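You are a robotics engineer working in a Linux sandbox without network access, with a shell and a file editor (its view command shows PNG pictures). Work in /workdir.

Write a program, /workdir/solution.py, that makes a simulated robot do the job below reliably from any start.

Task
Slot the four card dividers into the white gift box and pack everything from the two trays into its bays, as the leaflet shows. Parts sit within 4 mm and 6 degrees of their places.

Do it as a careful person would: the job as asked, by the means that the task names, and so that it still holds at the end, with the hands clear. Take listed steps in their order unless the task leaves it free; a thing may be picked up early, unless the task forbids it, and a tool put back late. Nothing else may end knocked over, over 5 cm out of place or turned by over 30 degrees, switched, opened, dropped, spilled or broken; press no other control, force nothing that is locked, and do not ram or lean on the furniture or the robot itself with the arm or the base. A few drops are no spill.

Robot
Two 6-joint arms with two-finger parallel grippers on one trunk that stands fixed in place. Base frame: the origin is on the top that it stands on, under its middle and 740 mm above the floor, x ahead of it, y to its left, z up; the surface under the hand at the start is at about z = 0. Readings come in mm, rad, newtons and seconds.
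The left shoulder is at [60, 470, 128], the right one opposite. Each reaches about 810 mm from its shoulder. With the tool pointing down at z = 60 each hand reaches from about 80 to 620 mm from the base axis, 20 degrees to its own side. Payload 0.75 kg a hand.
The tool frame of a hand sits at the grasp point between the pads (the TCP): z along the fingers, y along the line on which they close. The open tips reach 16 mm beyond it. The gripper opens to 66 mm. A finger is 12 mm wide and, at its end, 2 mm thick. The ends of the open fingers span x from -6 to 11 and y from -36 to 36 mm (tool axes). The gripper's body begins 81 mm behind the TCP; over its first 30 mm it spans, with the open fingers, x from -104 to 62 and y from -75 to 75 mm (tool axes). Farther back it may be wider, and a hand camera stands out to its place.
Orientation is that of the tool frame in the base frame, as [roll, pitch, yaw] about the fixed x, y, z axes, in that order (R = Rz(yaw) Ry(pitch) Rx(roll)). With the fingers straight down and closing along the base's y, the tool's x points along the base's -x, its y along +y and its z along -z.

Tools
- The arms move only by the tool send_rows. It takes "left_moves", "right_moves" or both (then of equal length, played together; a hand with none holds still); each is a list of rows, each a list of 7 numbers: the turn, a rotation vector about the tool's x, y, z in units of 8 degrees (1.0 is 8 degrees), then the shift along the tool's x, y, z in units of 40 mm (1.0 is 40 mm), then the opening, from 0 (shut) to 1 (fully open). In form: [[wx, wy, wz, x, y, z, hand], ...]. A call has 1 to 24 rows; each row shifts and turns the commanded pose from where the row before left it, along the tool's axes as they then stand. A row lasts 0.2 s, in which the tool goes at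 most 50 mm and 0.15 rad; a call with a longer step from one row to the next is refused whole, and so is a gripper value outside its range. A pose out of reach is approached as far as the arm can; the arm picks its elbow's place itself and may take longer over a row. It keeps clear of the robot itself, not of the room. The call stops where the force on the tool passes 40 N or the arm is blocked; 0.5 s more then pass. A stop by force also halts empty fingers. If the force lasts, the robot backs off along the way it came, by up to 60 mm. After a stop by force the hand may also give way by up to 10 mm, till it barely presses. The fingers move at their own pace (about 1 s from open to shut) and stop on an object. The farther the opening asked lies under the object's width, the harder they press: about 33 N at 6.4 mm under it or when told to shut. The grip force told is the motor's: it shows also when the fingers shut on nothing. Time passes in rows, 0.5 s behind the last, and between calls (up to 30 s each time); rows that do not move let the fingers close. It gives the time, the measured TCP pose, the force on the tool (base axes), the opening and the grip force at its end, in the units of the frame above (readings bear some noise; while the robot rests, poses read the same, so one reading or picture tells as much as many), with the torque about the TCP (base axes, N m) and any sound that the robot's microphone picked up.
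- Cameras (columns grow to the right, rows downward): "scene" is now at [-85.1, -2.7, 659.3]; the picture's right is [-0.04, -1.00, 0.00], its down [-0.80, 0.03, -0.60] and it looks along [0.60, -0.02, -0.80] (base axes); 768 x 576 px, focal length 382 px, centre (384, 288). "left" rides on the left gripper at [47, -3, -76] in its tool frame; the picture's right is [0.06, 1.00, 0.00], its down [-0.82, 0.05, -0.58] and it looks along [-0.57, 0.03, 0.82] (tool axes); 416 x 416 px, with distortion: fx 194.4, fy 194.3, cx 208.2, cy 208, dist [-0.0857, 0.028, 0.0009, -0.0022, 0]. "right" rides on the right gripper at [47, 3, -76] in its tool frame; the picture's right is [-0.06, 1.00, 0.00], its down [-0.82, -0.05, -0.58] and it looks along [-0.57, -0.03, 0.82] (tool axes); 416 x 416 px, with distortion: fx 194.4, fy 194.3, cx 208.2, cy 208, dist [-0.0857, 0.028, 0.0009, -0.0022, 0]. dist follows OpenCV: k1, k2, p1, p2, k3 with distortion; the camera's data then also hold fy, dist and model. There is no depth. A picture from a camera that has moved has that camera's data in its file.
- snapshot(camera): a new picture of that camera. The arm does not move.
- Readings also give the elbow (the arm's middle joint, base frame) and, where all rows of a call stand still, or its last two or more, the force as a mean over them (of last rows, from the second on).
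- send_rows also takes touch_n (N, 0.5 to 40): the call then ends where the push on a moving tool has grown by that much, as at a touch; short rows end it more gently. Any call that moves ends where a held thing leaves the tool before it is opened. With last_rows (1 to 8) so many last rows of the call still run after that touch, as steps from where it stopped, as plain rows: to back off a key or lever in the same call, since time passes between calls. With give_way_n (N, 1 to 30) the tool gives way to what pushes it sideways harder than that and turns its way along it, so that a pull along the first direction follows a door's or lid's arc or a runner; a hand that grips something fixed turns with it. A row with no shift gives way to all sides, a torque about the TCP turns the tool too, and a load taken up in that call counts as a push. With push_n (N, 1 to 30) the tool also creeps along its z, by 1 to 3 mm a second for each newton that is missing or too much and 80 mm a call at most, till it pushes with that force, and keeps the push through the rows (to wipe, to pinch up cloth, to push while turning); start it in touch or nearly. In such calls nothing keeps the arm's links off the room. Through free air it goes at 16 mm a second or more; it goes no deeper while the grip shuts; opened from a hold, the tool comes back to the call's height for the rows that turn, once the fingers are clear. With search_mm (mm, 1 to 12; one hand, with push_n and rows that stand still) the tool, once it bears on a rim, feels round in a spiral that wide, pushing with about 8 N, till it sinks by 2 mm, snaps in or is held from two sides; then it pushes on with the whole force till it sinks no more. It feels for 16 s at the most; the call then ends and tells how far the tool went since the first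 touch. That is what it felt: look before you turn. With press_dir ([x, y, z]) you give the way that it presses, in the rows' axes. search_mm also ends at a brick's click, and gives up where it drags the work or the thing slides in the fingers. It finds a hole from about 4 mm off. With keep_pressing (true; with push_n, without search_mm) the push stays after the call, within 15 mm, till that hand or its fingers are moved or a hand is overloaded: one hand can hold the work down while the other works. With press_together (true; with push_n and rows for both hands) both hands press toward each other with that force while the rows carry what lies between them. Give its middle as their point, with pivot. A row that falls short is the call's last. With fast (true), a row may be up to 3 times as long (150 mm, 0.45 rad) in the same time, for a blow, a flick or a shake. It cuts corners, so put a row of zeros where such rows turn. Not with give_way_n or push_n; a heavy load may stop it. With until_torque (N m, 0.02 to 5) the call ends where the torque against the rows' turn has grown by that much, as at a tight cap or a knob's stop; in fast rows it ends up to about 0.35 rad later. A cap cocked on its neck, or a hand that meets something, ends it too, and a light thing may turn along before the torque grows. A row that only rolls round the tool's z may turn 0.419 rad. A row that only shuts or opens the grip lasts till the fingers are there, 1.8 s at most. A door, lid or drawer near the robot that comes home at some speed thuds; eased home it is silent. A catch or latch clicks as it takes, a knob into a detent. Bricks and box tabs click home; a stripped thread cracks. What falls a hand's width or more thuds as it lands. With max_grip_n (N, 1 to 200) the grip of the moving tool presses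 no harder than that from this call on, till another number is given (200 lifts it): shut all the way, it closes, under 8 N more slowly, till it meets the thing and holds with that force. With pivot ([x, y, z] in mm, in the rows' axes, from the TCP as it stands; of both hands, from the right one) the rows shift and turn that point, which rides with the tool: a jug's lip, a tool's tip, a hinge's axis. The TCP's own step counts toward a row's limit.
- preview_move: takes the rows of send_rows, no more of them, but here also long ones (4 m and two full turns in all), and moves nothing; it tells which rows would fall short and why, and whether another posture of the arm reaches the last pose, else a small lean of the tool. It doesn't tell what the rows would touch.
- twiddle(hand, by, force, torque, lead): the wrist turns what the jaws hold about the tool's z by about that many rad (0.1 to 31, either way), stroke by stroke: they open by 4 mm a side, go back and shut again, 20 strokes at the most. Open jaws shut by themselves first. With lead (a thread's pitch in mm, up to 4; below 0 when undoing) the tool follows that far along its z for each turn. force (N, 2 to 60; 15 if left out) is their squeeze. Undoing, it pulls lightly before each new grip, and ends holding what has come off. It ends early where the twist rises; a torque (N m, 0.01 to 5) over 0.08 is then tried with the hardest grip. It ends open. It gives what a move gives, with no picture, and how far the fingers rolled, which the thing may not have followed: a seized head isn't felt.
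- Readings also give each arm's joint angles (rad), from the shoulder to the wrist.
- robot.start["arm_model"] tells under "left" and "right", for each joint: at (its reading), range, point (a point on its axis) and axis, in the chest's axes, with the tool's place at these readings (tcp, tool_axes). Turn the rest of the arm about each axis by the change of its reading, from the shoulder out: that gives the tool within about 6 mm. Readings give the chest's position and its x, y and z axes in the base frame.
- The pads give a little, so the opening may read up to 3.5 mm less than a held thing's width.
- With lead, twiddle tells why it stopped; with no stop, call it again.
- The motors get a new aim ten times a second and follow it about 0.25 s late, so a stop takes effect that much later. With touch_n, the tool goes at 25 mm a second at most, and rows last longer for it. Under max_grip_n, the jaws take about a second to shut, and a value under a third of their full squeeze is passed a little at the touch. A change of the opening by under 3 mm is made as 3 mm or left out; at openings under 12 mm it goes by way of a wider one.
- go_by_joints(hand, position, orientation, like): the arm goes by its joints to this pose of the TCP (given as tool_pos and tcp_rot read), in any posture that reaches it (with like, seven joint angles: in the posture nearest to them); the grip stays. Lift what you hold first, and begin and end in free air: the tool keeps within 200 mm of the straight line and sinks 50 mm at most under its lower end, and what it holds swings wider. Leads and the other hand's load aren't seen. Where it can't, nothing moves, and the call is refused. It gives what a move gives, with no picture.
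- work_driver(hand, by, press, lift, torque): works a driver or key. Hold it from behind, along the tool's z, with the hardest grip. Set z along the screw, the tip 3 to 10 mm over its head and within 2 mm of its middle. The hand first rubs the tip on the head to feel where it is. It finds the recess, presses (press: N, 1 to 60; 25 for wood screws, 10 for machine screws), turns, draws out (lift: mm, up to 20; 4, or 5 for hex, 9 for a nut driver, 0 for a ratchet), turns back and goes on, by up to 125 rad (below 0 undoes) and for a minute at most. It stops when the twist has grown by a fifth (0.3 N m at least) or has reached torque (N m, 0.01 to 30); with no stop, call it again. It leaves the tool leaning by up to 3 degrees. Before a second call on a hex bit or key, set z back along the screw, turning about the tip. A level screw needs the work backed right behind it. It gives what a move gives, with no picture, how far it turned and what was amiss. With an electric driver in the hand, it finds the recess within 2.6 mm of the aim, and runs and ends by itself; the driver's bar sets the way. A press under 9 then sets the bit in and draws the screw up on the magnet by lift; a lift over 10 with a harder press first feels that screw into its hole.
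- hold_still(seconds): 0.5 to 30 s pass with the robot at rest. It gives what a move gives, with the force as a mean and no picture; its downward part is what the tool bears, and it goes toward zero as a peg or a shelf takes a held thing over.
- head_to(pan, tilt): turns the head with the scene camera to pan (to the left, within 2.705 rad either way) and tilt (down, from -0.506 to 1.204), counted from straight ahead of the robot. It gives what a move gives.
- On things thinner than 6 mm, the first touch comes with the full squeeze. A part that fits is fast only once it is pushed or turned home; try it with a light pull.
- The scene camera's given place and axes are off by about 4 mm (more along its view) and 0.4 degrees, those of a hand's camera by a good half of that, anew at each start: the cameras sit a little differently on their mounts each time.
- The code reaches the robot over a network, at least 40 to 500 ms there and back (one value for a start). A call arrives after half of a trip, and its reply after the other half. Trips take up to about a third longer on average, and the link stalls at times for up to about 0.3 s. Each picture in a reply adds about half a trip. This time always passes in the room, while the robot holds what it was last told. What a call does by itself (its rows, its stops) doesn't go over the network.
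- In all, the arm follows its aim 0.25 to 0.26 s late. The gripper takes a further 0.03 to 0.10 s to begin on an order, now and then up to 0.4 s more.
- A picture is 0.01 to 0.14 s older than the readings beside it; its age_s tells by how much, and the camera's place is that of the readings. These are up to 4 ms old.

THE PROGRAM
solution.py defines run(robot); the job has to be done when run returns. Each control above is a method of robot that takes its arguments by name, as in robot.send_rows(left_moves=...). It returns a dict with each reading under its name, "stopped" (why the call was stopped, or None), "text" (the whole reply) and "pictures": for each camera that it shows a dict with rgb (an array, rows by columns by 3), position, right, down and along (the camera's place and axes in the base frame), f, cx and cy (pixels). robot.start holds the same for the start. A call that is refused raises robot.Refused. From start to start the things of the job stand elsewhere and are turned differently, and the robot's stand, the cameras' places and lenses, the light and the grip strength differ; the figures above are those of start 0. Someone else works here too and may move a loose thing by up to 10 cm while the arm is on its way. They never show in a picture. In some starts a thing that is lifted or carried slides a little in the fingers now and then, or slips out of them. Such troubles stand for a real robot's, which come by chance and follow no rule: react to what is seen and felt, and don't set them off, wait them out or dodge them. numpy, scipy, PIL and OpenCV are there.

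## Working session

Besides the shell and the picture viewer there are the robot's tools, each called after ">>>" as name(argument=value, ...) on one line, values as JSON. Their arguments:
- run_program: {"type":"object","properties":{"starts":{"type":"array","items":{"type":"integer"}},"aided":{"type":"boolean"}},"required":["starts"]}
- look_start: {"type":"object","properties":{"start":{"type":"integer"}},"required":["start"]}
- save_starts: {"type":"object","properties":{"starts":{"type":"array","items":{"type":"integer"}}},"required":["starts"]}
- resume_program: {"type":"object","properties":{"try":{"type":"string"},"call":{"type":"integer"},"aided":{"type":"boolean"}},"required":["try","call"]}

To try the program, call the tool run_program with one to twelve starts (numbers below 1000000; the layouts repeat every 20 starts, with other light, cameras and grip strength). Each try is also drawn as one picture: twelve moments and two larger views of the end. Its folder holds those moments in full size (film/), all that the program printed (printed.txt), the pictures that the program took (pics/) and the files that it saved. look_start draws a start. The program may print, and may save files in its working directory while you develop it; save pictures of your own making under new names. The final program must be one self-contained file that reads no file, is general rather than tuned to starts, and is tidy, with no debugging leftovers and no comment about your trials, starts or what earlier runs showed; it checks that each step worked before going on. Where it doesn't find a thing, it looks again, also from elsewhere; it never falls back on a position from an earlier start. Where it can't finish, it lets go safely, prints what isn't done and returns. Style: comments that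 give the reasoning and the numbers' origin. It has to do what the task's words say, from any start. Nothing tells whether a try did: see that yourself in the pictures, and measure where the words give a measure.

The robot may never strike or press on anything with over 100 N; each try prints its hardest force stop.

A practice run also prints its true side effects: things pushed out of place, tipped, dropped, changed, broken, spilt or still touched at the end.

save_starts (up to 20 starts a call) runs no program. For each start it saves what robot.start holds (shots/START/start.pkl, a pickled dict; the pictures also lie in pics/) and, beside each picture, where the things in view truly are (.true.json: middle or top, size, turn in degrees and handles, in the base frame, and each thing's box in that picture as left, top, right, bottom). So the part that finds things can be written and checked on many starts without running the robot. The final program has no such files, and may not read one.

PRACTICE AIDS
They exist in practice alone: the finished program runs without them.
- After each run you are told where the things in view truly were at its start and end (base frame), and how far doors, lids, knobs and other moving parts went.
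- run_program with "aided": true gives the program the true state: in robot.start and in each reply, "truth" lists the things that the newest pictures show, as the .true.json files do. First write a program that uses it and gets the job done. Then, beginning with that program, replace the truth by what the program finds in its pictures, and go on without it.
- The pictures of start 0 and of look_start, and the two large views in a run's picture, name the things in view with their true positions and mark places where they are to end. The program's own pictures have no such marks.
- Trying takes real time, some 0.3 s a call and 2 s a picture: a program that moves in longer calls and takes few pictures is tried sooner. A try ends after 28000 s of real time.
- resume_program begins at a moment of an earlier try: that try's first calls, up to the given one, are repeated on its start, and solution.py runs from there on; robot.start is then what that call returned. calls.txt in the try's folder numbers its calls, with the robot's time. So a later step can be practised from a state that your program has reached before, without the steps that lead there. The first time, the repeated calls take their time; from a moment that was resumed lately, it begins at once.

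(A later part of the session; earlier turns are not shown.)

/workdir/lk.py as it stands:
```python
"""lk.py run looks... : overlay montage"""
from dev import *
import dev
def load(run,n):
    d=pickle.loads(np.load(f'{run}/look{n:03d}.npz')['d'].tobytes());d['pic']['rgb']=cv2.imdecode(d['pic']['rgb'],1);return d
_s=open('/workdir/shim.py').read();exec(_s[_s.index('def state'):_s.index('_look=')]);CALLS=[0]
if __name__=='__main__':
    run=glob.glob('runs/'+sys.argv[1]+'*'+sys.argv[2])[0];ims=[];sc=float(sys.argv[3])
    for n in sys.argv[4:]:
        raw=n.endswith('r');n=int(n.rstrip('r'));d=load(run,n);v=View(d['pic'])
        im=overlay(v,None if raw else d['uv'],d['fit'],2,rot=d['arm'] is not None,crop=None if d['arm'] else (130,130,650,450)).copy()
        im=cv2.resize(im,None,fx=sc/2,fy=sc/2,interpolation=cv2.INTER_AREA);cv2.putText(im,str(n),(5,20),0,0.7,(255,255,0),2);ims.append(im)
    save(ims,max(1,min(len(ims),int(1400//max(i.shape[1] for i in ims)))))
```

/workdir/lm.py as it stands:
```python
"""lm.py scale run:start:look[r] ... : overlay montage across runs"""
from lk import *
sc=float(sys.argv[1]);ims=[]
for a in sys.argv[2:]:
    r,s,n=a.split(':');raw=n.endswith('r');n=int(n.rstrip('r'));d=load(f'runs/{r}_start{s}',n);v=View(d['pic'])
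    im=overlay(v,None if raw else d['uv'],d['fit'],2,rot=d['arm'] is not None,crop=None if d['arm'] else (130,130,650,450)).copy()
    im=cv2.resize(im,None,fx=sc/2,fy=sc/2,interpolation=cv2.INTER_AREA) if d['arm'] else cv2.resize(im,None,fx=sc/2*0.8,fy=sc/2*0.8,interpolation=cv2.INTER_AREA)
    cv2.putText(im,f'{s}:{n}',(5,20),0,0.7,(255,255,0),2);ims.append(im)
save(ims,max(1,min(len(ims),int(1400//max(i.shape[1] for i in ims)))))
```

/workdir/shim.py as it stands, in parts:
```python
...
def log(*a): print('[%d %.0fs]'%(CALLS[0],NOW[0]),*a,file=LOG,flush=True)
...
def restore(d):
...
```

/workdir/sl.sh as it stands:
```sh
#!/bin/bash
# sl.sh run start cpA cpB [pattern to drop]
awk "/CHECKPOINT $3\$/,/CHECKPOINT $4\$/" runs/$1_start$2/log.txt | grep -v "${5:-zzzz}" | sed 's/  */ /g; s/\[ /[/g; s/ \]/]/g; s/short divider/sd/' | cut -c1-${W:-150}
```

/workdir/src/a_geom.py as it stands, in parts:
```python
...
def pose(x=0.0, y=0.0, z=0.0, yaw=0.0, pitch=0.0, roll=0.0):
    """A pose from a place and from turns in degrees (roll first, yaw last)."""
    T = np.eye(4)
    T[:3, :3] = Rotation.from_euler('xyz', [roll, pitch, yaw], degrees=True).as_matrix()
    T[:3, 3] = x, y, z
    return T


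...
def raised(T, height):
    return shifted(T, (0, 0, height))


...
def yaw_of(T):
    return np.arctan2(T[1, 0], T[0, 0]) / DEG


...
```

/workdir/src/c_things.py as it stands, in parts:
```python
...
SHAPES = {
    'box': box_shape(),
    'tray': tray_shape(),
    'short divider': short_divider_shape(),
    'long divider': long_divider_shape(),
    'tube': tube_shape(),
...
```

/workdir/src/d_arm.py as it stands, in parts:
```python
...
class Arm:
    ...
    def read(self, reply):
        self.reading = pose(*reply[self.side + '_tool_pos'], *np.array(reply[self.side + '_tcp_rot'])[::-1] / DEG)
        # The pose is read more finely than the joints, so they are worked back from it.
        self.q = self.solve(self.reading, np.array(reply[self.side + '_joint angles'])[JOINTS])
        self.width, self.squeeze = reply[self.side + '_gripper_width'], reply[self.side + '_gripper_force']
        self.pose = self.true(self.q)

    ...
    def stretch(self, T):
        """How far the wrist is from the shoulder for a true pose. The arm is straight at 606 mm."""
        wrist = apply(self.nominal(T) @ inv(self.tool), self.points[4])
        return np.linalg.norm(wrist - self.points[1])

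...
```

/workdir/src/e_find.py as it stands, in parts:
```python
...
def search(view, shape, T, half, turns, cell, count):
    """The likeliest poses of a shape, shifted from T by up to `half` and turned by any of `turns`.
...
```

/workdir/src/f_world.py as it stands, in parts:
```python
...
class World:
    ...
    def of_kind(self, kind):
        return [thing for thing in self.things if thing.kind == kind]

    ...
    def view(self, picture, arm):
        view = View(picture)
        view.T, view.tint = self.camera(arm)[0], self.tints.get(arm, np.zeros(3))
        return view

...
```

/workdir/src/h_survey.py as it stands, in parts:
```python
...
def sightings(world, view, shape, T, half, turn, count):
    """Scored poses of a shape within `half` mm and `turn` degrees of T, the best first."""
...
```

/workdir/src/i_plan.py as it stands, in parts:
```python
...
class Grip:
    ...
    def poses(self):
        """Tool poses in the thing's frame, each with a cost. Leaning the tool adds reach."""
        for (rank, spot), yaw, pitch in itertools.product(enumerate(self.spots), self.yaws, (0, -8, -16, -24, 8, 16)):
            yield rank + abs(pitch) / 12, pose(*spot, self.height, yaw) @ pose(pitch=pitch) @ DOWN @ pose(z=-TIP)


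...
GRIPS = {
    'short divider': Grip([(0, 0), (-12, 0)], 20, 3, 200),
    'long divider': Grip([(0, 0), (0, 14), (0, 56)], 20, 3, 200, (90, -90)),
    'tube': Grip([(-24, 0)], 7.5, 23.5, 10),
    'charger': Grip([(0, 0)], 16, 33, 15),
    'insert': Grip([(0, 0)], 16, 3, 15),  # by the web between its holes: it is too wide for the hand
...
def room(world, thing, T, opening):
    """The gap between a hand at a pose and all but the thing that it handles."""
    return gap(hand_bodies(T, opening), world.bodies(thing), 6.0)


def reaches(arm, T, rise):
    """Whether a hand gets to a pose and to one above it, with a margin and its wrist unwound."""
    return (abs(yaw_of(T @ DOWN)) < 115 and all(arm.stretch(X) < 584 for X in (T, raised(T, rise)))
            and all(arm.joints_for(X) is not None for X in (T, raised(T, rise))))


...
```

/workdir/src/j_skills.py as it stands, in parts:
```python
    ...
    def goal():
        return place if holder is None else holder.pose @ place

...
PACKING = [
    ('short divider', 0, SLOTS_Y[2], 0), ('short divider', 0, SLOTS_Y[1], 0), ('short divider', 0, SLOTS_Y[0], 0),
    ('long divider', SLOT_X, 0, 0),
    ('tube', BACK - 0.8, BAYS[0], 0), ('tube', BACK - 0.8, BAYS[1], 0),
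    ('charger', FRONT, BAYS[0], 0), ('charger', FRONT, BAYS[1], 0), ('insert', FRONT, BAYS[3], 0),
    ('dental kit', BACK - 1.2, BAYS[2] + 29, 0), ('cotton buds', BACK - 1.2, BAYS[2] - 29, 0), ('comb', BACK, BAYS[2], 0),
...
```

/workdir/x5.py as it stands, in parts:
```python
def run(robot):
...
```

View /workdir/v/a.png

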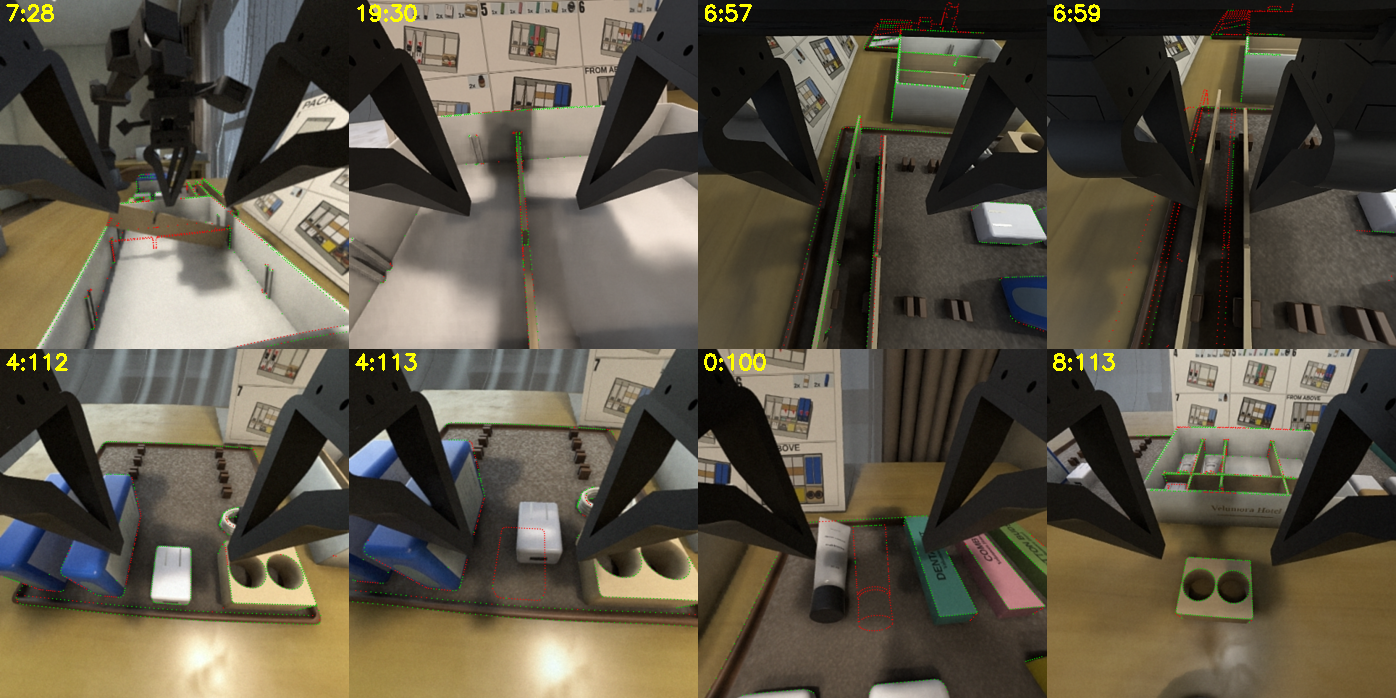

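```bash
cd /workdir && rm -f v/a.png && for s in 1 6 9; do grep -A3 "left the tool" runs/016_start$s/log.txt | grep -v TROUBLE | grep "STOPPED\|look" | cut -c1-42 | tr '\n' ';'; echo; done; grep -h "missing" runs/016_*/log.txt | cut -d' ' -f3- | tr '\n' ' '; export W=110; ./sl.sh 016 8 8 9 "look\|release\|pregrip\|lifted" | tail -8 | sed 's/inhand.*//'; ./sl.sh 016 3 8 9 "look\|release\|pregrip\|lifted" | tail -7| sed 's/inhand.*//';./sl.sh 016 8 11 12 "release" | head -5; python3 - <<'EOF'
import re,subprocess
a=[]
for s in (9,6,1):
    L=open(f'/workdir/runs/016_start{s}/log.txt').read().split('\n')
    for i,l in enumerate(L):
        if 'STOPPED' in l and 'left the tool' in l:
            side='right' if 'right hand' in l else 'left'
            n=next(re.search(r'look (\d+)',x).group(1) for x in L[i:] if ' look ' in x and side in x);a.append(f'016:{s}:{n}r')
subprocess.run(['python3','lm.py','0.66']+a)
EOF
```

```text
[469 774s] STOPPED stopped in row 5 (right;[471 775s] look 141 left n 305 fit 0.75 in;[476 782s] look 142 right n 215 fit 0.29 i;[481 790s] look 143 scene n 1309 fit 0.44 ;[664 1093s] STOPPED stopped in row 7 (left;[666 1094s] look 185 left n 145 fit 0.79 i;[671 1103s] look 186 right n 435 fit 0.28 ;[676 1110s] look 187 scene n 1183 fit 0.43;
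[370 598s] STOPPED stopped in row 4 (right;[372 598s] look 108 left n 339 fit 0.48 in;[377 605s] look 109 right n 113 fit 0.42 i;[382 614s] look 110 scene n 1715 fit 0.57 ;
[742 1366s] STOPPED stopped in row 5 (righ;[744 1368s] look 197 left n 129 fit 0.73 i;[749 1375s] look 198 right n 244 fit 0.55 ;[754 1387s] look 199 scene n 1202 fit 0.79;[764 1405s] STOPPED stopped in row 7 (righ;[766 1406s] look 202 left n 126 fit 0.79 i;[771 1414s] look 203 right n 370 fit 0.74 ;[776 1423s] look 204 scene n 1169 fit 0.79;
missing [] missing [] missing [] missing [] missing [] missing [] missing [] missing [] missing ['charger'] missing [] [376 660s] over match 0.51/97 off [-1.33 -1.61 67.89 -0.39 1.52 0.32] 
[380 665s] gate 61 True match 0.45/96 off [-1.61 -1.14 60.44 -0.02 1.17 -0.17] 
[384 670s] gate 51 True match 0.41/80 off [0.11 1.03 51.53 0.06 0.81 -0.12] 
[389 677s] gate 39 True match 0.49/76 off [-0.18 -0.56 39.21 -0.17 -0.51 -0.02] 
[396 686s] gate 30 False match 0.34/71 off [0.61 1.27 31.07 0.02 -0.84 0.11] 
[399 693s] down False [-0.45 2.46 21.72 0.64 -0.06 0.1] 3.5
[405 700s] placed match 0.18/25 off [-0.15 1.5 -0.6 -0.59 -0.02 0.03] 
[406 706s] CHECKPOINT 9
[408 654s] gate 61 False match 0.38/114 off [-0.38 -0.82 65.42 0.22 0.33 0.14] 
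[415 663s] gate 51 True match 0.38/88 off [-0.47 -0.92 51.71 -0.34 0.84 0.09] 
[420 668s] gate 39 True match 0.46/83 off [0.42 0.9 39.19 -0.04 -0.66 -0.12] 
[427 677s] gate 30 False match 0.49/82 off [0.63 1.67 31.44 0.25 -1. 0.2] 
[435 690s] down True [1.59 0.56 1.41 0.26 -0.44 -0.14] 1.6
[441 697s] placed match 0.62/31 off [1.41 1.19 3.83 -0.44 -1.28 0.04] 
[442 703s] CHECKPOINT 9
[459 797s] CHECKPOINT 11
[459 797s] == comb right to [348.48 -46.38 3.88] grip [0. 0. 25.] [0. 0. 0.]
[461 802s] look 140 right n 187 fit 0.89 innov 0.6 0.09 
[463 804s] look 141 right n 183 fit 0.46 innov 1.1 0.27 comb:0.28
[466 811s] TROUBLE the fingers met something above the comb
```

View /workdir/v/a.png

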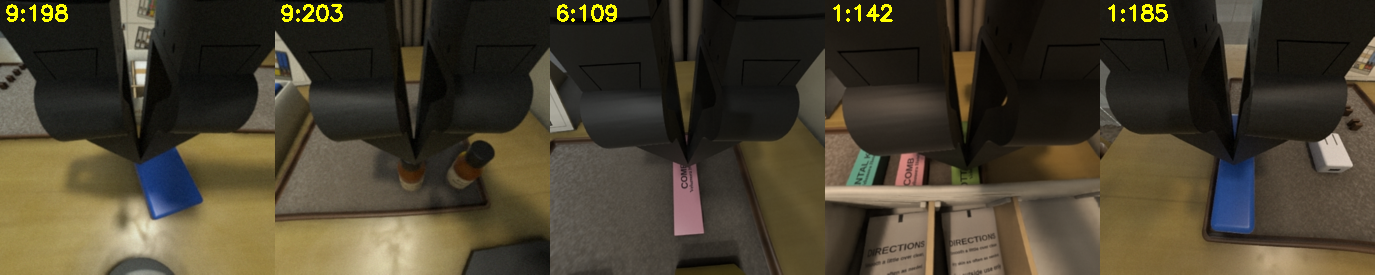

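```bash
cd /workdir && cp -r src src_016 && cat > t26.py <<'EOF'
from lk import *
# start 8: why was a charger missed
d=load('runs/016_start8',1);w=restore(d['before']);v=w.view(d['pic'],None)
print([ (t.kind,t.pose[:2,3].round().tolist()) for t in w.things if t.kind in('charger','tray')])
w.things=[t for t in w.things if t.kind in('tray','box')]
tray=w.of_kind('tray')[0];fl=pose(*tray.pose[:2,3],4,yaw_of(tray.pose))
print([(round(float(s),2),T[:2,3].round().tolist()) for s,T in search(v,SHAPES['charger'],fl,140,[-12,0,12],2,8)])
print([(round(float(s),2),T[:2,3].round().tolist()) for s,T in sightings(w,v,SHAPES['charger'],fl,140,12,8)],v.tint)
# start 10: cotton buds
w=restore(pickle.load(open('runs/016_start10/cp10.pkl','rb')));t=w.of_kind('cotton buds')[0];box=w.of_kind('box')[0];goal=box.pose@pose(*PACKING[10][1:3],4)
print(t.pose[:3,3],[(x.kind,x.local[:3,3].round(1).tolist()) for x in w.things if x.holder is box and x.kind in('dental kit','short divider')])
for c,G in sorted(GRIPS[t.kind].poses(),key=lambda i:i[0])[:16:2]:
    a=w.arms[1];print(c,reaches(a,t.pose@G,50),round(a.stretch(raised(t.pose@G,50))),reaches(a,goal@G,70),round(a.stretch(raised(goal@G,70))),round(room(w,t,t.pose@G,33),1),end=' | ')
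EOF
python3 t26.py; grep -h "gate 61\|gate 51" runs/01[456]*/log.txt | grep "/1[2-9][0-9] " | sed 's/\[ */[/g' | awk '{for(i=1;i<=NF;i++) if($i=="off") print $4,substr($(i-1),1,4),substr($(i+1),2),$(i+2),$(i+3)}' | paste - - | awk '{printf "%s,%s>%s,%s(%s) ", $3,$4,$8,$9,$7}' | fold -w 200
```

```text
[('tray', [350.0, 270.0]), ('tray', [340.0, -344.0]), ('charger', [251.0, 263.0])]
[(0.58, [250.0, 264.0]), (0.53, [318.0, 264.0]), (0.3, [238.0, 266.0]), (0.27, [274.0, 264.0]), (0.25, [306.0, 154.0]), (0.25, [318.0, 156.0]), (0.24, [330.0, 306.0]), (0.24, [262.0, 172.0])]
[(1.22, [251.0, 263.0]), (0.77, [274.0, 262.0]), (0.75, [261.0, 171.0]), (0.71, [261.0, 203.0]), (0.66, [306.0, 154.0]), (0.65, [280.0, 263.0])] [-0.17 -0.16 -0.15]
[ 420.53 -445.95    3.96] [('dental kit', [32.9, 15.7, 3.9]), ('short divider', [-0.3, 81.5, 3.5]), ('short divider', [0.0, 33.6, 3.2]), ('short divider', [0.3, -57.4, 3.9])]
0.0 True 396 True 547 0.6 | 0.6666666666666666 True 367 True 531 -0.6 | 0.6666666666666666 False 423 False 563 -0.6 | 1.0 True 385 True 541 0.6 | 1.3333333333333333 True 338 True 516 -1.2 | 1.3333333333333333 False 448 False 578 -1.1 | 1.6666666666666665 True 356 True 526 -0.6 | 1.6666666666666665 False 412 False 556 -0.6 | 0.27,-0.57>-0.76,0.48(0.59) -0.27,0.38>-0.08,-0.02(0.42) -1.87,1.52>-1.18,1.32(0.36) -0.95,-0.05>-0.38,0.72(0.50) -0.43,1.93>-0.55,-0.77(0.16) 1.66,1.38>1.51,-0.35(0.28) -0.42,-0.12>0.5,0.06(0.11) -0.
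08,0.26>0.43,0.79(0.57) -0.38,0.23>0.01,0.82(0.53) -0.92,1.93>-0.06,-0.29(0.52) 0.93,0.72>-0.77,0.74(0.74) -0.41,1.61>-0.73,0.41(0.69) -0.95,1.29>0.41,0.7(0.59) -1.22,1.04>-1.22,1.76(0.66) -0.29,1.36>
0.28,-0.71(0.49) -1.16,1.36>-0.22,0.37(0.65) -1.33,0.35>0.23,1.34(0.49) -0.37,-0.65>0.35,-0.74(0.44) -0.65,1.67>-0.52,0.14(0.60) -0.85,-0.39>-0.43,0.25(0.60) -0.67,2.17>-0.63,-0.2(0.60) 0.53,-0.12>-0.
74,0.2(0.59) -0.13,-0.12>-0.15,0.73(0.42) 0.47,-0.14>-1.39,-0.69(0.69) 0.17,0.43>-0.93,0.41(0.53) -0.91,0.83>0.61,-0.18(0.67) -2.89,2.11>0.42,0.99(0.59) -0.44,0.31>0.24,-0.24(0.69) 0.15,0.89>0.45,-0.1
2(0.68) -2.02,1.21>-0.99,0.08(0.25) -2.77,2.61>-0.18,-1.3(0.46) 0.04,0.67>0.17,0.73(0.57) -0.75,0.8>-0.04,-0.23(0.65) -1.09,-0.69>-0.32,-0.24(0.55) -0.32,-0.78>0.08,0.32(0.64) -1.63,1.09>0.11,0.44(0.5
4) -1.07,1.06>0.83,0.53(0.58) -1.94,0.78>0.2,-0.3(0.57) -0.15,-0.09>-0.18,-0.28(0.48) -0.36,0.48>-0.01,-0.(0.68) -0.28,0.31>0.8,0.37(0.55) -0.38,0.38>-0.68,-0.06(0.50) 
```

```bash
cd /workdir && wc -l src/*.py && cat src/a_geom.py src/b_view.py
```

```text
  229 src/a_geom.py
  163 src/b_view.py
   98 src/c_things.py
  186 src/d_arm.py
   76 src/e_find.py
  194 src/f_world.py
  107 src/g_rig.py
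  126 src/h_survey.py
  136 src/i_plan.py
  156 src/j_skills.py
 1471 total
import itertools

import cv2
import numpy as np
from scipy.linalg import block_diag
from scipy.spatial import ConvexHull
from scipy.spatial.transform import Rotation

DEG = np.pi / 180


class Trouble(Exception):
    """A step did not work out; the text says which."""


# ----------------------------------------------------------------------------
# Poses: 4 x 4 matrices, lengths in mm
# ----------------------------------------------------------------------------
def pose(x=0.0, y=0.0, z=0.0, yaw=0.0, pitch=0.0, roll=0.0):
    """A pose from a place and from turns in degrees (roll first, yaw last)."""
    T = np.eye(4)
    T[:3, :3] = Rotation.from_euler('xyz', [roll, pitch, yaw], degrees=True).as_matrix()
    T[:3, 3] = x, y, z
    return T


def inv(T):
    out = np.eye(4)
    out[:3, :3] = T[:3, :3].T
    out[:3, 3] = -T[:3, :3].T @ T[:3, 3]
    return out


def apply(T, points):
    return np.asarray(points, float) @ T[:3, :3].T + T[:3, 3]


def twist(step):
    """The pose of a small step: a shift in mm and a rotation vector."""
    T = np.eye(4)
    T[:3, :3] = cv2.Rodrigues(np.array(step[3:], float))[0]
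    T[:3, 3] = step[:3]
    return T


def step_of(T):
    return np.r_[T[:3, 3], Rotation.from_matrix(T[:3, :3]).as_rotvec()]


def adjoint(T):
    """Turns a small step of the frame T into the same motion of the frame it is given in."""
    out = np.zeros((6, 6))
    out[:3, :3] = out[3:, 3:] = T[:3, :3]
    out[:3, 3:] = np.cross(T[:3, 3], T[:3, :3].T).T
    return out


def shifted(T, shift):
    out = T.copy()
    out[:3, 3] += shift
    return out


def raised(T, height):
    return shifted(T, (0, 0, height))


def between(A, B, share):
    return A @ twist(share * step_of(inv(A) @ B))


def apart(A, B):
    """The distance in mm and the angle in degrees between two poses."""
    step = step_of(inv(A) @ B)
    return np.linalg.norm(step[:3]), np.linalg.norm(step[3:]) / DEG


def yaw_of(T):
    return np.arctan2(T[1, 0], T[0, 0]) / DEG


def tilt_of(T):
    return np.arccos(min(1.0, T[2, 2])) / DEG


def unit(v):
    return v / np.maximum(np.linalg.norm(v, axis=-1, keepdims=True), 1e-9)


def spread(shift, turn):
    """The covariance of a step, from standard deviations in mm and in degrees."""
    return np.diag(np.r_[np.broadcast_to(shift, 3), np.broadcast_to(turn, 3) * DEG] ** 2)


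# ----------------------------------------------------------------------------
# Shapes: every thing is a few convex solids with a rough colour
# ----------------------------------------------------------------------------
class Solid:
    """The convex hull of some points, with samples along its edges."""

    def __init__(self, points, colour=(30, 30, 30), spacing=2.0):
        self.points = np.array(points, float)
        self.colour = np.array(colour, float)
        hull = ConvexHull(self.points)
        self.planes = np.unique(np.round(hull.equations, 5) + 0.0, axis=0)
        self.low, self.high = self.points.min(0), self.points.max(0)
        self.middle = (self.low + self.high) / 2
        self.radius = np.linalg.norm(self.points - self.middle, axis=1).max()
        rows = []
        for face, (corners, beside) in enumerate(zip(hull.simplices, hull.neighbors)):
            for k, other in enumerate(beside):
                n1, n2 = hull.equations[face, :3], hull.equations[other, :3]
                if other < face or n1 @ n2 > 0.9999:
                    continue
                a, b = np.delete(corners, k)
                length = np.linalg.norm(self.points[a] - self.points[b])
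                count = max(1, int(round(length / spacing)))
                rows += [[a, b, (i + 0.5) / count, length / count, *n1, *n2] for i in range(count)]
        self.samples = np.array(rows)

    def edges(self):
        """Rows of place, direction, length, and the normals of the two faces."""
        a, b = (self.points[self.samples[:, k].astype(int)] for k in (0, 1))
        return np.c_[a + (b - a) * self.samples[:, 2:3], unit(b - a), self.samples[:, 3:]]

    def enter(self, origin, rays):
        """How far along each ray it is hit (inf: missed), and the normal there."""
        outside = self.planes[:, :3] @ origin + self.planes[:, 3]
        slope = rays @ self.planes[:, :3].T
        slope[np.abs(slope) < 1e-9] = 1e-9
        far = -outside / slope
        way_in = np.where(slope < 0, far, -np.inf)
        face = way_in.argmax(1)
        near = way_in[np.arange(len(rays)), face]
        hit = (near > 0) & (near <= np.where(slope > 0, far, np.inf).min(1))
        return np.where(hit, near, np.inf), self.planes[face, :3]


def block(xs, ys, zs, colour=(30, 30, 30), round_off=0.0, spacing=2.0):
    """A cuboid; its edges may be rounded off with a radius."""
    if not round_off:
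        return Solid(list(itertools.product(xs, ys, zs)), colour, spacing)
    ball = [(1, 0, 0), (0, 1, 0), (0, 0, 1), (.707, .707, 0), (.707, 0, .707), (0, .707, .707)]
    limits = np.sort([xs, ys, zs], axis=1)
    points = []
    for corner in itertools.product((0, 1), repeat=3):
        sign = 2 * np.array(corner) - 1
        points += [limits[range(3), corner] + sign * round_off * (np.array(b) - 1) for b in ball]
    return Solid(points, colour, spacing)


def ring(rx, ry, count=20):
    turn = (np.arange(count) + 0.5) * 2 * np.pi / count
    return np.c_[rx * np.cos(turn), ry * np.sin(turn)]


def turned(profile, colour, y=0.0):
    """A round solid about z, from (radius, height) pairs."""
    return Solid([(u, y + v, z) for r, z in profile for u, v in ring(r, r)], colour)


class Shape:
    def __init__(self, solids, is_round=False):
        self.solids, self.is_round = solids, is_round  # a round shape doesn't show a turn about its z
        self.edges = np.vstack([s.edges() for s in solids])
        self.corners = np.vstack([s.points for s in solids])
        self.frame = np.vstack([self.corners, self.edges[:, :3]])
        self.low, self.high = self.corners.min(0), self.corners.max(0)
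        self.middle = (self.low + self.high) / 2
        self.radius = np.linalg.norm(self.corners - self.middle, axis=1).max()

    def distance(self, points, limit):
        """How far the nearest of the points lies outside (below 0: inside), up to a limit."""
        points = points[((points > self.low - limit) & (points < self.high + limit)).all(1)]
        for solid in self.solids if len(points) else ():
            near = points[((points > solid.low - limit) & (points < solid.high + limit)).all(1)]
            if len(near):
                limit = min(limit, (near @ solid.planes[:, :3].T + solid.planes[:, 3]).max(1).min())
        return limit


def gap(some, others, limit=10.0):
    """The least distance between two lists of (shape, pose) bodies, up to a limit."""
    for (a, A), (b, B) in itertools.product(some, others):
        T = inv(B) @ A
        middle = apply(T, a.middle)
        if np.linalg.norm(middle - np.clip(middle, b.low, b.high)) < a.radius + max(limit, 0):
            reach = max(limit, 0.1)
            limit = min(limit, b.distance(apply(T, a.frame), reach), a.distance(apply(inv(T), b.frame), reach))
    return limit


def near_sphere(origin, rays, middle, radius):
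    to = middle - origin
    along = rays @ to
    return (to @ to - along ** 2 < radius ** 2) & (along > -radius)


TABLE = (175, 143, 80)
DARK = 20.0  # added to colours before their log, so that grain in black parts makes no edges


def shaded(colour, up):
    """The light comes from above, so faces are the brighter the more they look up."""
    return colour * (0.55 + 0.45 * np.maximum(up, 0))[:, None]


def cast(bodies, origin, rays):
    """Trace unit rays through (shape, pose) bodies and onto the table.

    Gives the depth, the number of the body hit (-1: none) and the log of the colour there.
    """
    depth = np.where(rays[:, 2] < -1e-3, -origin[2] / np.minimum(rays[:, 2], -1e-3), np.inf)
    owner = np.full(len(rays), -1)
    colour = np.tile(TABLE, (len(rays), 1)).astype(float)
    for number, (shape, T) in enumerate(bodies):
        close = np.flatnonzero(near_sphere(origin, rays, apply(T, shape.middle), shape.radius))
        if not len(close):
            continue
        start, local = apply(inv(T), origin), rays[close] @ T[:3, :3]
        for solid in shape.solids:
            near = near_sphere(start, local, solid.middle, solid.radius)
            if near.any():
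                far, normal = solid.enter(start, local[near])
                first = far < depth[close[near]]
                some = close[near][first]
                depth[some], owner[some] = far[first], number
                colour[some] = shaded(solid.colour, normal[first] @ T[2, :3])
    return depth, owner, np.log(colour + DARK)


# ----------------------------------------------------------------------------
# Pictures, and the edges of shapes in them
# ----------------------------------------------------------------------------
class View:
    """One picture. T is the camera's pose (x right, y down, z along)."""

    def __init__(self, picture):
        self.rgb = np.asarray(picture['rgb'])
        self.smooth = cv2.GaussianBlur(self.rgb.astype(np.float32), (0, 0), 0.5) + np.float32(DARK)
        self.f = np.array([picture['f'], picture.get('fy', picture['f'])], float)
        # The centre is given from the picture's corner; arrays count from the first pixel's middle.
        self.centre = np.array([picture['cx'], picture['cy']], float) - 0.5
        self.dist = np.asarray(picture.get('dist', np.zeros(5)), float)
        axes = np.array([picture['right'], picture['down'], picture['along']], float).T
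        self.T = np.eye(4)
        self.T[:3, :3] = Rotation.from_matrix(axes).as_matrix()
        self.T[:3, 3] = picture['position']

    def pixel(self, points):
        """Project points that are given in the camera's own axes."""
        depth = np.maximum(points[..., 2], 1.0)
        x, y = points[..., 0] / depth, points[..., 1] / depth
        if self.dist.any():
            # Far outside the lens's field its polynomial means nothing, so it is capped there.
            r2 = np.minimum(x * x + y * y, 3.0)
            k1, k2, p1, p2, k3 = self.dist
            gain = 1 + r2 * (k1 + r2 * (k2 + r2 * k3))
            x, y = (x * gain + 2 * p1 * x * y + p2 * (r2 + 2 * x * x),
                    y * gain + 2 * p2 * x * y + p1 * (r2 + 2 * y * y))
        return np.stack([x, y], -1) * self.f + self.centre

    def project(self, points):
        return self.pixel(apply(inv(self.T), points))

    def sees(self, uv, margin=3):
        height, width = self.rgb.shape[:2]
        return ((uv[..., 0] >= margin) & (uv[..., 0] <= width - 1 - margin)
                & (uv[..., 1] >= margin) & (uv[..., 1] <= height - 1 - margin))


def sample(image, uv):
    """An image's values between its pixels. OpenCV takes the places in rows of limited length."""
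    flat = uv.reshape(-1, 2).astype(np.float32)
    padded = np.r_[flat, np.zeros((-len(flat) % 1024 or 1024, 2), np.float32)].reshape(-1, 1024, 2)
    values = cv2.remap(image, padded, None, cv2.INTER_LINEAR, borderMode=cv2.BORDER_REPLICATE)
    return values.reshape(-1, *image.shape[2:])[:len(flat)].reshape(*uv.shape[:-1], *image.shape[2:])


class Outline:
    """Points on the visible edges of the wanted bodies, as a view should show them.

    For each point: its body, its place on that body, its pixel, the edge's normal in the
    picture, and the colours and bodies expected before and behind the edge along that normal.
    """

    def __init__(self, view, bodies, wanted, spacing=3.0):
        origin, rows = view.T[:3, 3], []
        for number in wanted:
            shape, T = bodies[number]
            e = shape.edges
            sight = e[:, :3] - apply(inv(T), origin)
            front1, front2 = (sight * e[:, 7:10]).sum(1) < 0, (sight * e[:, 10:13]).sum(1) < 0
            crease = (e[:, 7:10] * e[:, 10:13]).sum(1) < 0.6
            index = np.flatnonzero((front1 != front2) | (crease & front1))
            to_camera = inv(view.T) @ T
            P, tangent = apply(to_camera, e[index, :3]), e[index, 3:6] @ to_camera[:3, :3].T
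            uv = view.pixel(P)
            run = (view.pixel(P + 0.1 * tangent) - uv) * 10
            length = np.linalg.norm(run, axis=1) * e[index, 6] * ((P[:, 2] > 15) & view.sees(uv))
            keep = np.diff(np.floor(np.r_[0, np.cumsum(length)] / spacing)) > 0
            rows.append(np.c_[np.full(len(P), number), index, e[index, :3], P, tangent, uv, unit(run)][keep])
        rows = np.vstack(rows)
        body, P, uv = rows[:, 0].astype(int), rows[:, 5:8], rows[:, 11:13]
        normal = np.c_[-rows[:, 14], rows[:, 13]]
        across = unit(np.cross(P, rows[:, 8:11]))
        across *= np.sign(((view.pixel(P + 0.1 * across) - uv) * normal).sum(1))[:, None]
        # One ray meets the edge, and one passes 0.6 px to either side of it.
        rays = np.vstack([unit(unit(P) + side * 0.6 / view.f[0] * across) for side in (0, -1, 1)])
        rays = rays @ view.T[:3, :3].T
        depth, owner, colour = cast(bodies, origin, rays)
        depth, owner, colour = depth.reshape(3, -1), owner.reshape(3, -1), colour.reshape(3, -1, 3)
        distance = np.linalg.norm(P, axis=1)
        change = colour[2] - colour[1]
        contrast = np.linalg.norm(change, axis=1) / np.sqrt(3)
        keep = (depth[0] > distance - 0.8) & (contrast > 0.08) & (owner[1:] == body).any(0)
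        # Where a thing stands on something, its edge is lost in the shade of the corner.
        foot = (rows[:, 4] < 1.5) & (depth[1:].max(0) < distance + 5)
        keep &= ~foot
        self.body, self.index, self.local = body[keep], rows[keep, 1].astype(int), rows[keep, 2:5]
        self.uv, self.normal = uv[keep], normal[keep]
        self.colours, self.owners = colour[1:, keep], owner[1:, keep]
        self.change, self.contrast = unit(change[keep]) / np.sqrt(3), contrast[keep]

    def keep(self, which):
        for name in ('body', 'index', 'local', 'uv', 'normal', 'change', 'contrast'):
            setattr(self, name, getattr(self, name)[which])
        self.colours, self.owners = self.colours[:, which], self.owners[:, which]

    def points(self, bodies):
        poses = np.array([T for _, T in bodies])[self.body]
        return np.einsum('nij,nj->ni', poses[:, :3, :3], self.local) + poses[:, :3, 3]

    def motion(self, view, bodies):
        """Project anew; tell how far each point moves along its normal for a step of its body
        and for one of the camera."""
        P = apply(inv(view.T), self.points(bodies))
        self.uv = view.pixel(P)
        pull = np.stack([((view.pixel(P + 0.05 * axis) - self.uv) * self.normal).sum(1) / 0.05
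                         for axis in np.eye(3)], 1)
        turns = np.array([T[:3, :3] for _, T in bodies])[self.body]
        on_body = np.einsum('nji,nj->ni', turns, pull @ view.T[:3, :3].T)
        by_turn = np.cross(self.local, on_body)
        by_turn[np.array([shape.is_round for shape, _ in bodies])[self.body], 2] = 0
        return np.c_[on_body, by_turn], -np.c_[pull, np.cross(P, pull)]

    def seen(self, view):
        """The log of the colours that the picture has on both sides of each point."""
        return np.log(sample(view.smooth, np.stack([self.uv + k * self.normal for k in (-1.5, 1.5)]))) - view.tint

    def find_edges(self, view, reach):
        """Up to four edges within reach px of each point: their offsets and worth (0 to 1)."""
        reach = np.broadcast_to(reach, len(self.uv))[:, None]
        far = np.ceil(reach.max(initial=1.0)) + 1
        offsets = np.arange(-far, far + 0.1, 0.5)
        along = np.c_[self.normal[:, 1], -self.normal[:, 0]]
        line = self.uv[:, None] + self.normal[:, None] * offsets[:, None]
        profile = sum(sample(view.smooth, line + along[:, None] * k) for k in (-1.2, 0, 1.2)) / 3
        # Blur acts on the plain values, so they place an edge; their log weighs it, in shade too.
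        plain, log = (np.einsum('nkc,nc->nk', values, self.change) for values in (profile, np.log(profile)))
        slope = plain[:, 2:] - plain[:, :-2]
        before, here, after = slope[:, :-2], slope[:, 1:-1], slope[:, 2:]
        bend = np.minimum(before - 2 * here + after, -1e-9)
        place = offsets[2:-2] + 0.25 * np.clip((before - after) / bend, -1, 1)
        # A sharp edge spreads over about 3 px, and shade may take half of its contrast.
        strong = np.clip(self.contrast / 7, 0.025, 0.09)[:, None]
        worth = np.clip((log[:, 3:-1] - log[:, 1:-3] - 0.008) / strong, 0, 1)
        worth *= (here >= before) & (here > after) & (np.abs(place) <= reach) & view.sees(line[:, 2:-2], 1)
        best = np.argsort(-worth * (1 - 0.05 * np.abs(place) / reach), axis=1)[:, :4]
        return np.take_along_axis(place, best, 1), np.take_along_axis(worth, best, 1)


def settle(design, places, worth, information, offset, widths):
    """Robust least squares: the step that puts the points on edges found near them.

    Each point is shared among its edges by how well they agree; the width of that agreement
    shrinks from pass to pass. `information` and `offset` are the prior: the weight of, and the
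    way back to, what was believed before. Also gives the new information and each point's fit.
    """
    step = np.zeros(design.shape[1])
    for width in widths:
        width = np.broadcast_to(width, len(places))
        miss = places - (design @ step)[:, None]
        share = worth * np.exp(-0.5 * (miss / width[:, None]) ** 2)
        share /= share.sum(1, keepdims=True) + 0.25
        # Errors along one edge go together: seven points count as one of 0.4 px.
        weight = share.sum(1) / (7 * np.maximum(0.4, 0.5 * width) ** 2)
        aim = (share * places).sum(1) / (share.sum(1) + 1e-9)
        normal = design.T @ (design * weight[:, None]) + information
        step = np.linalg.solve(normal, design.T @ (weight * aim) + information @ offset)
    miss = places - (design @ step)[:, None]
    return step, normal, (worth * np.exp(-0.5 * (miss / 0.9) ** 2)).max(1, initial=0)
```

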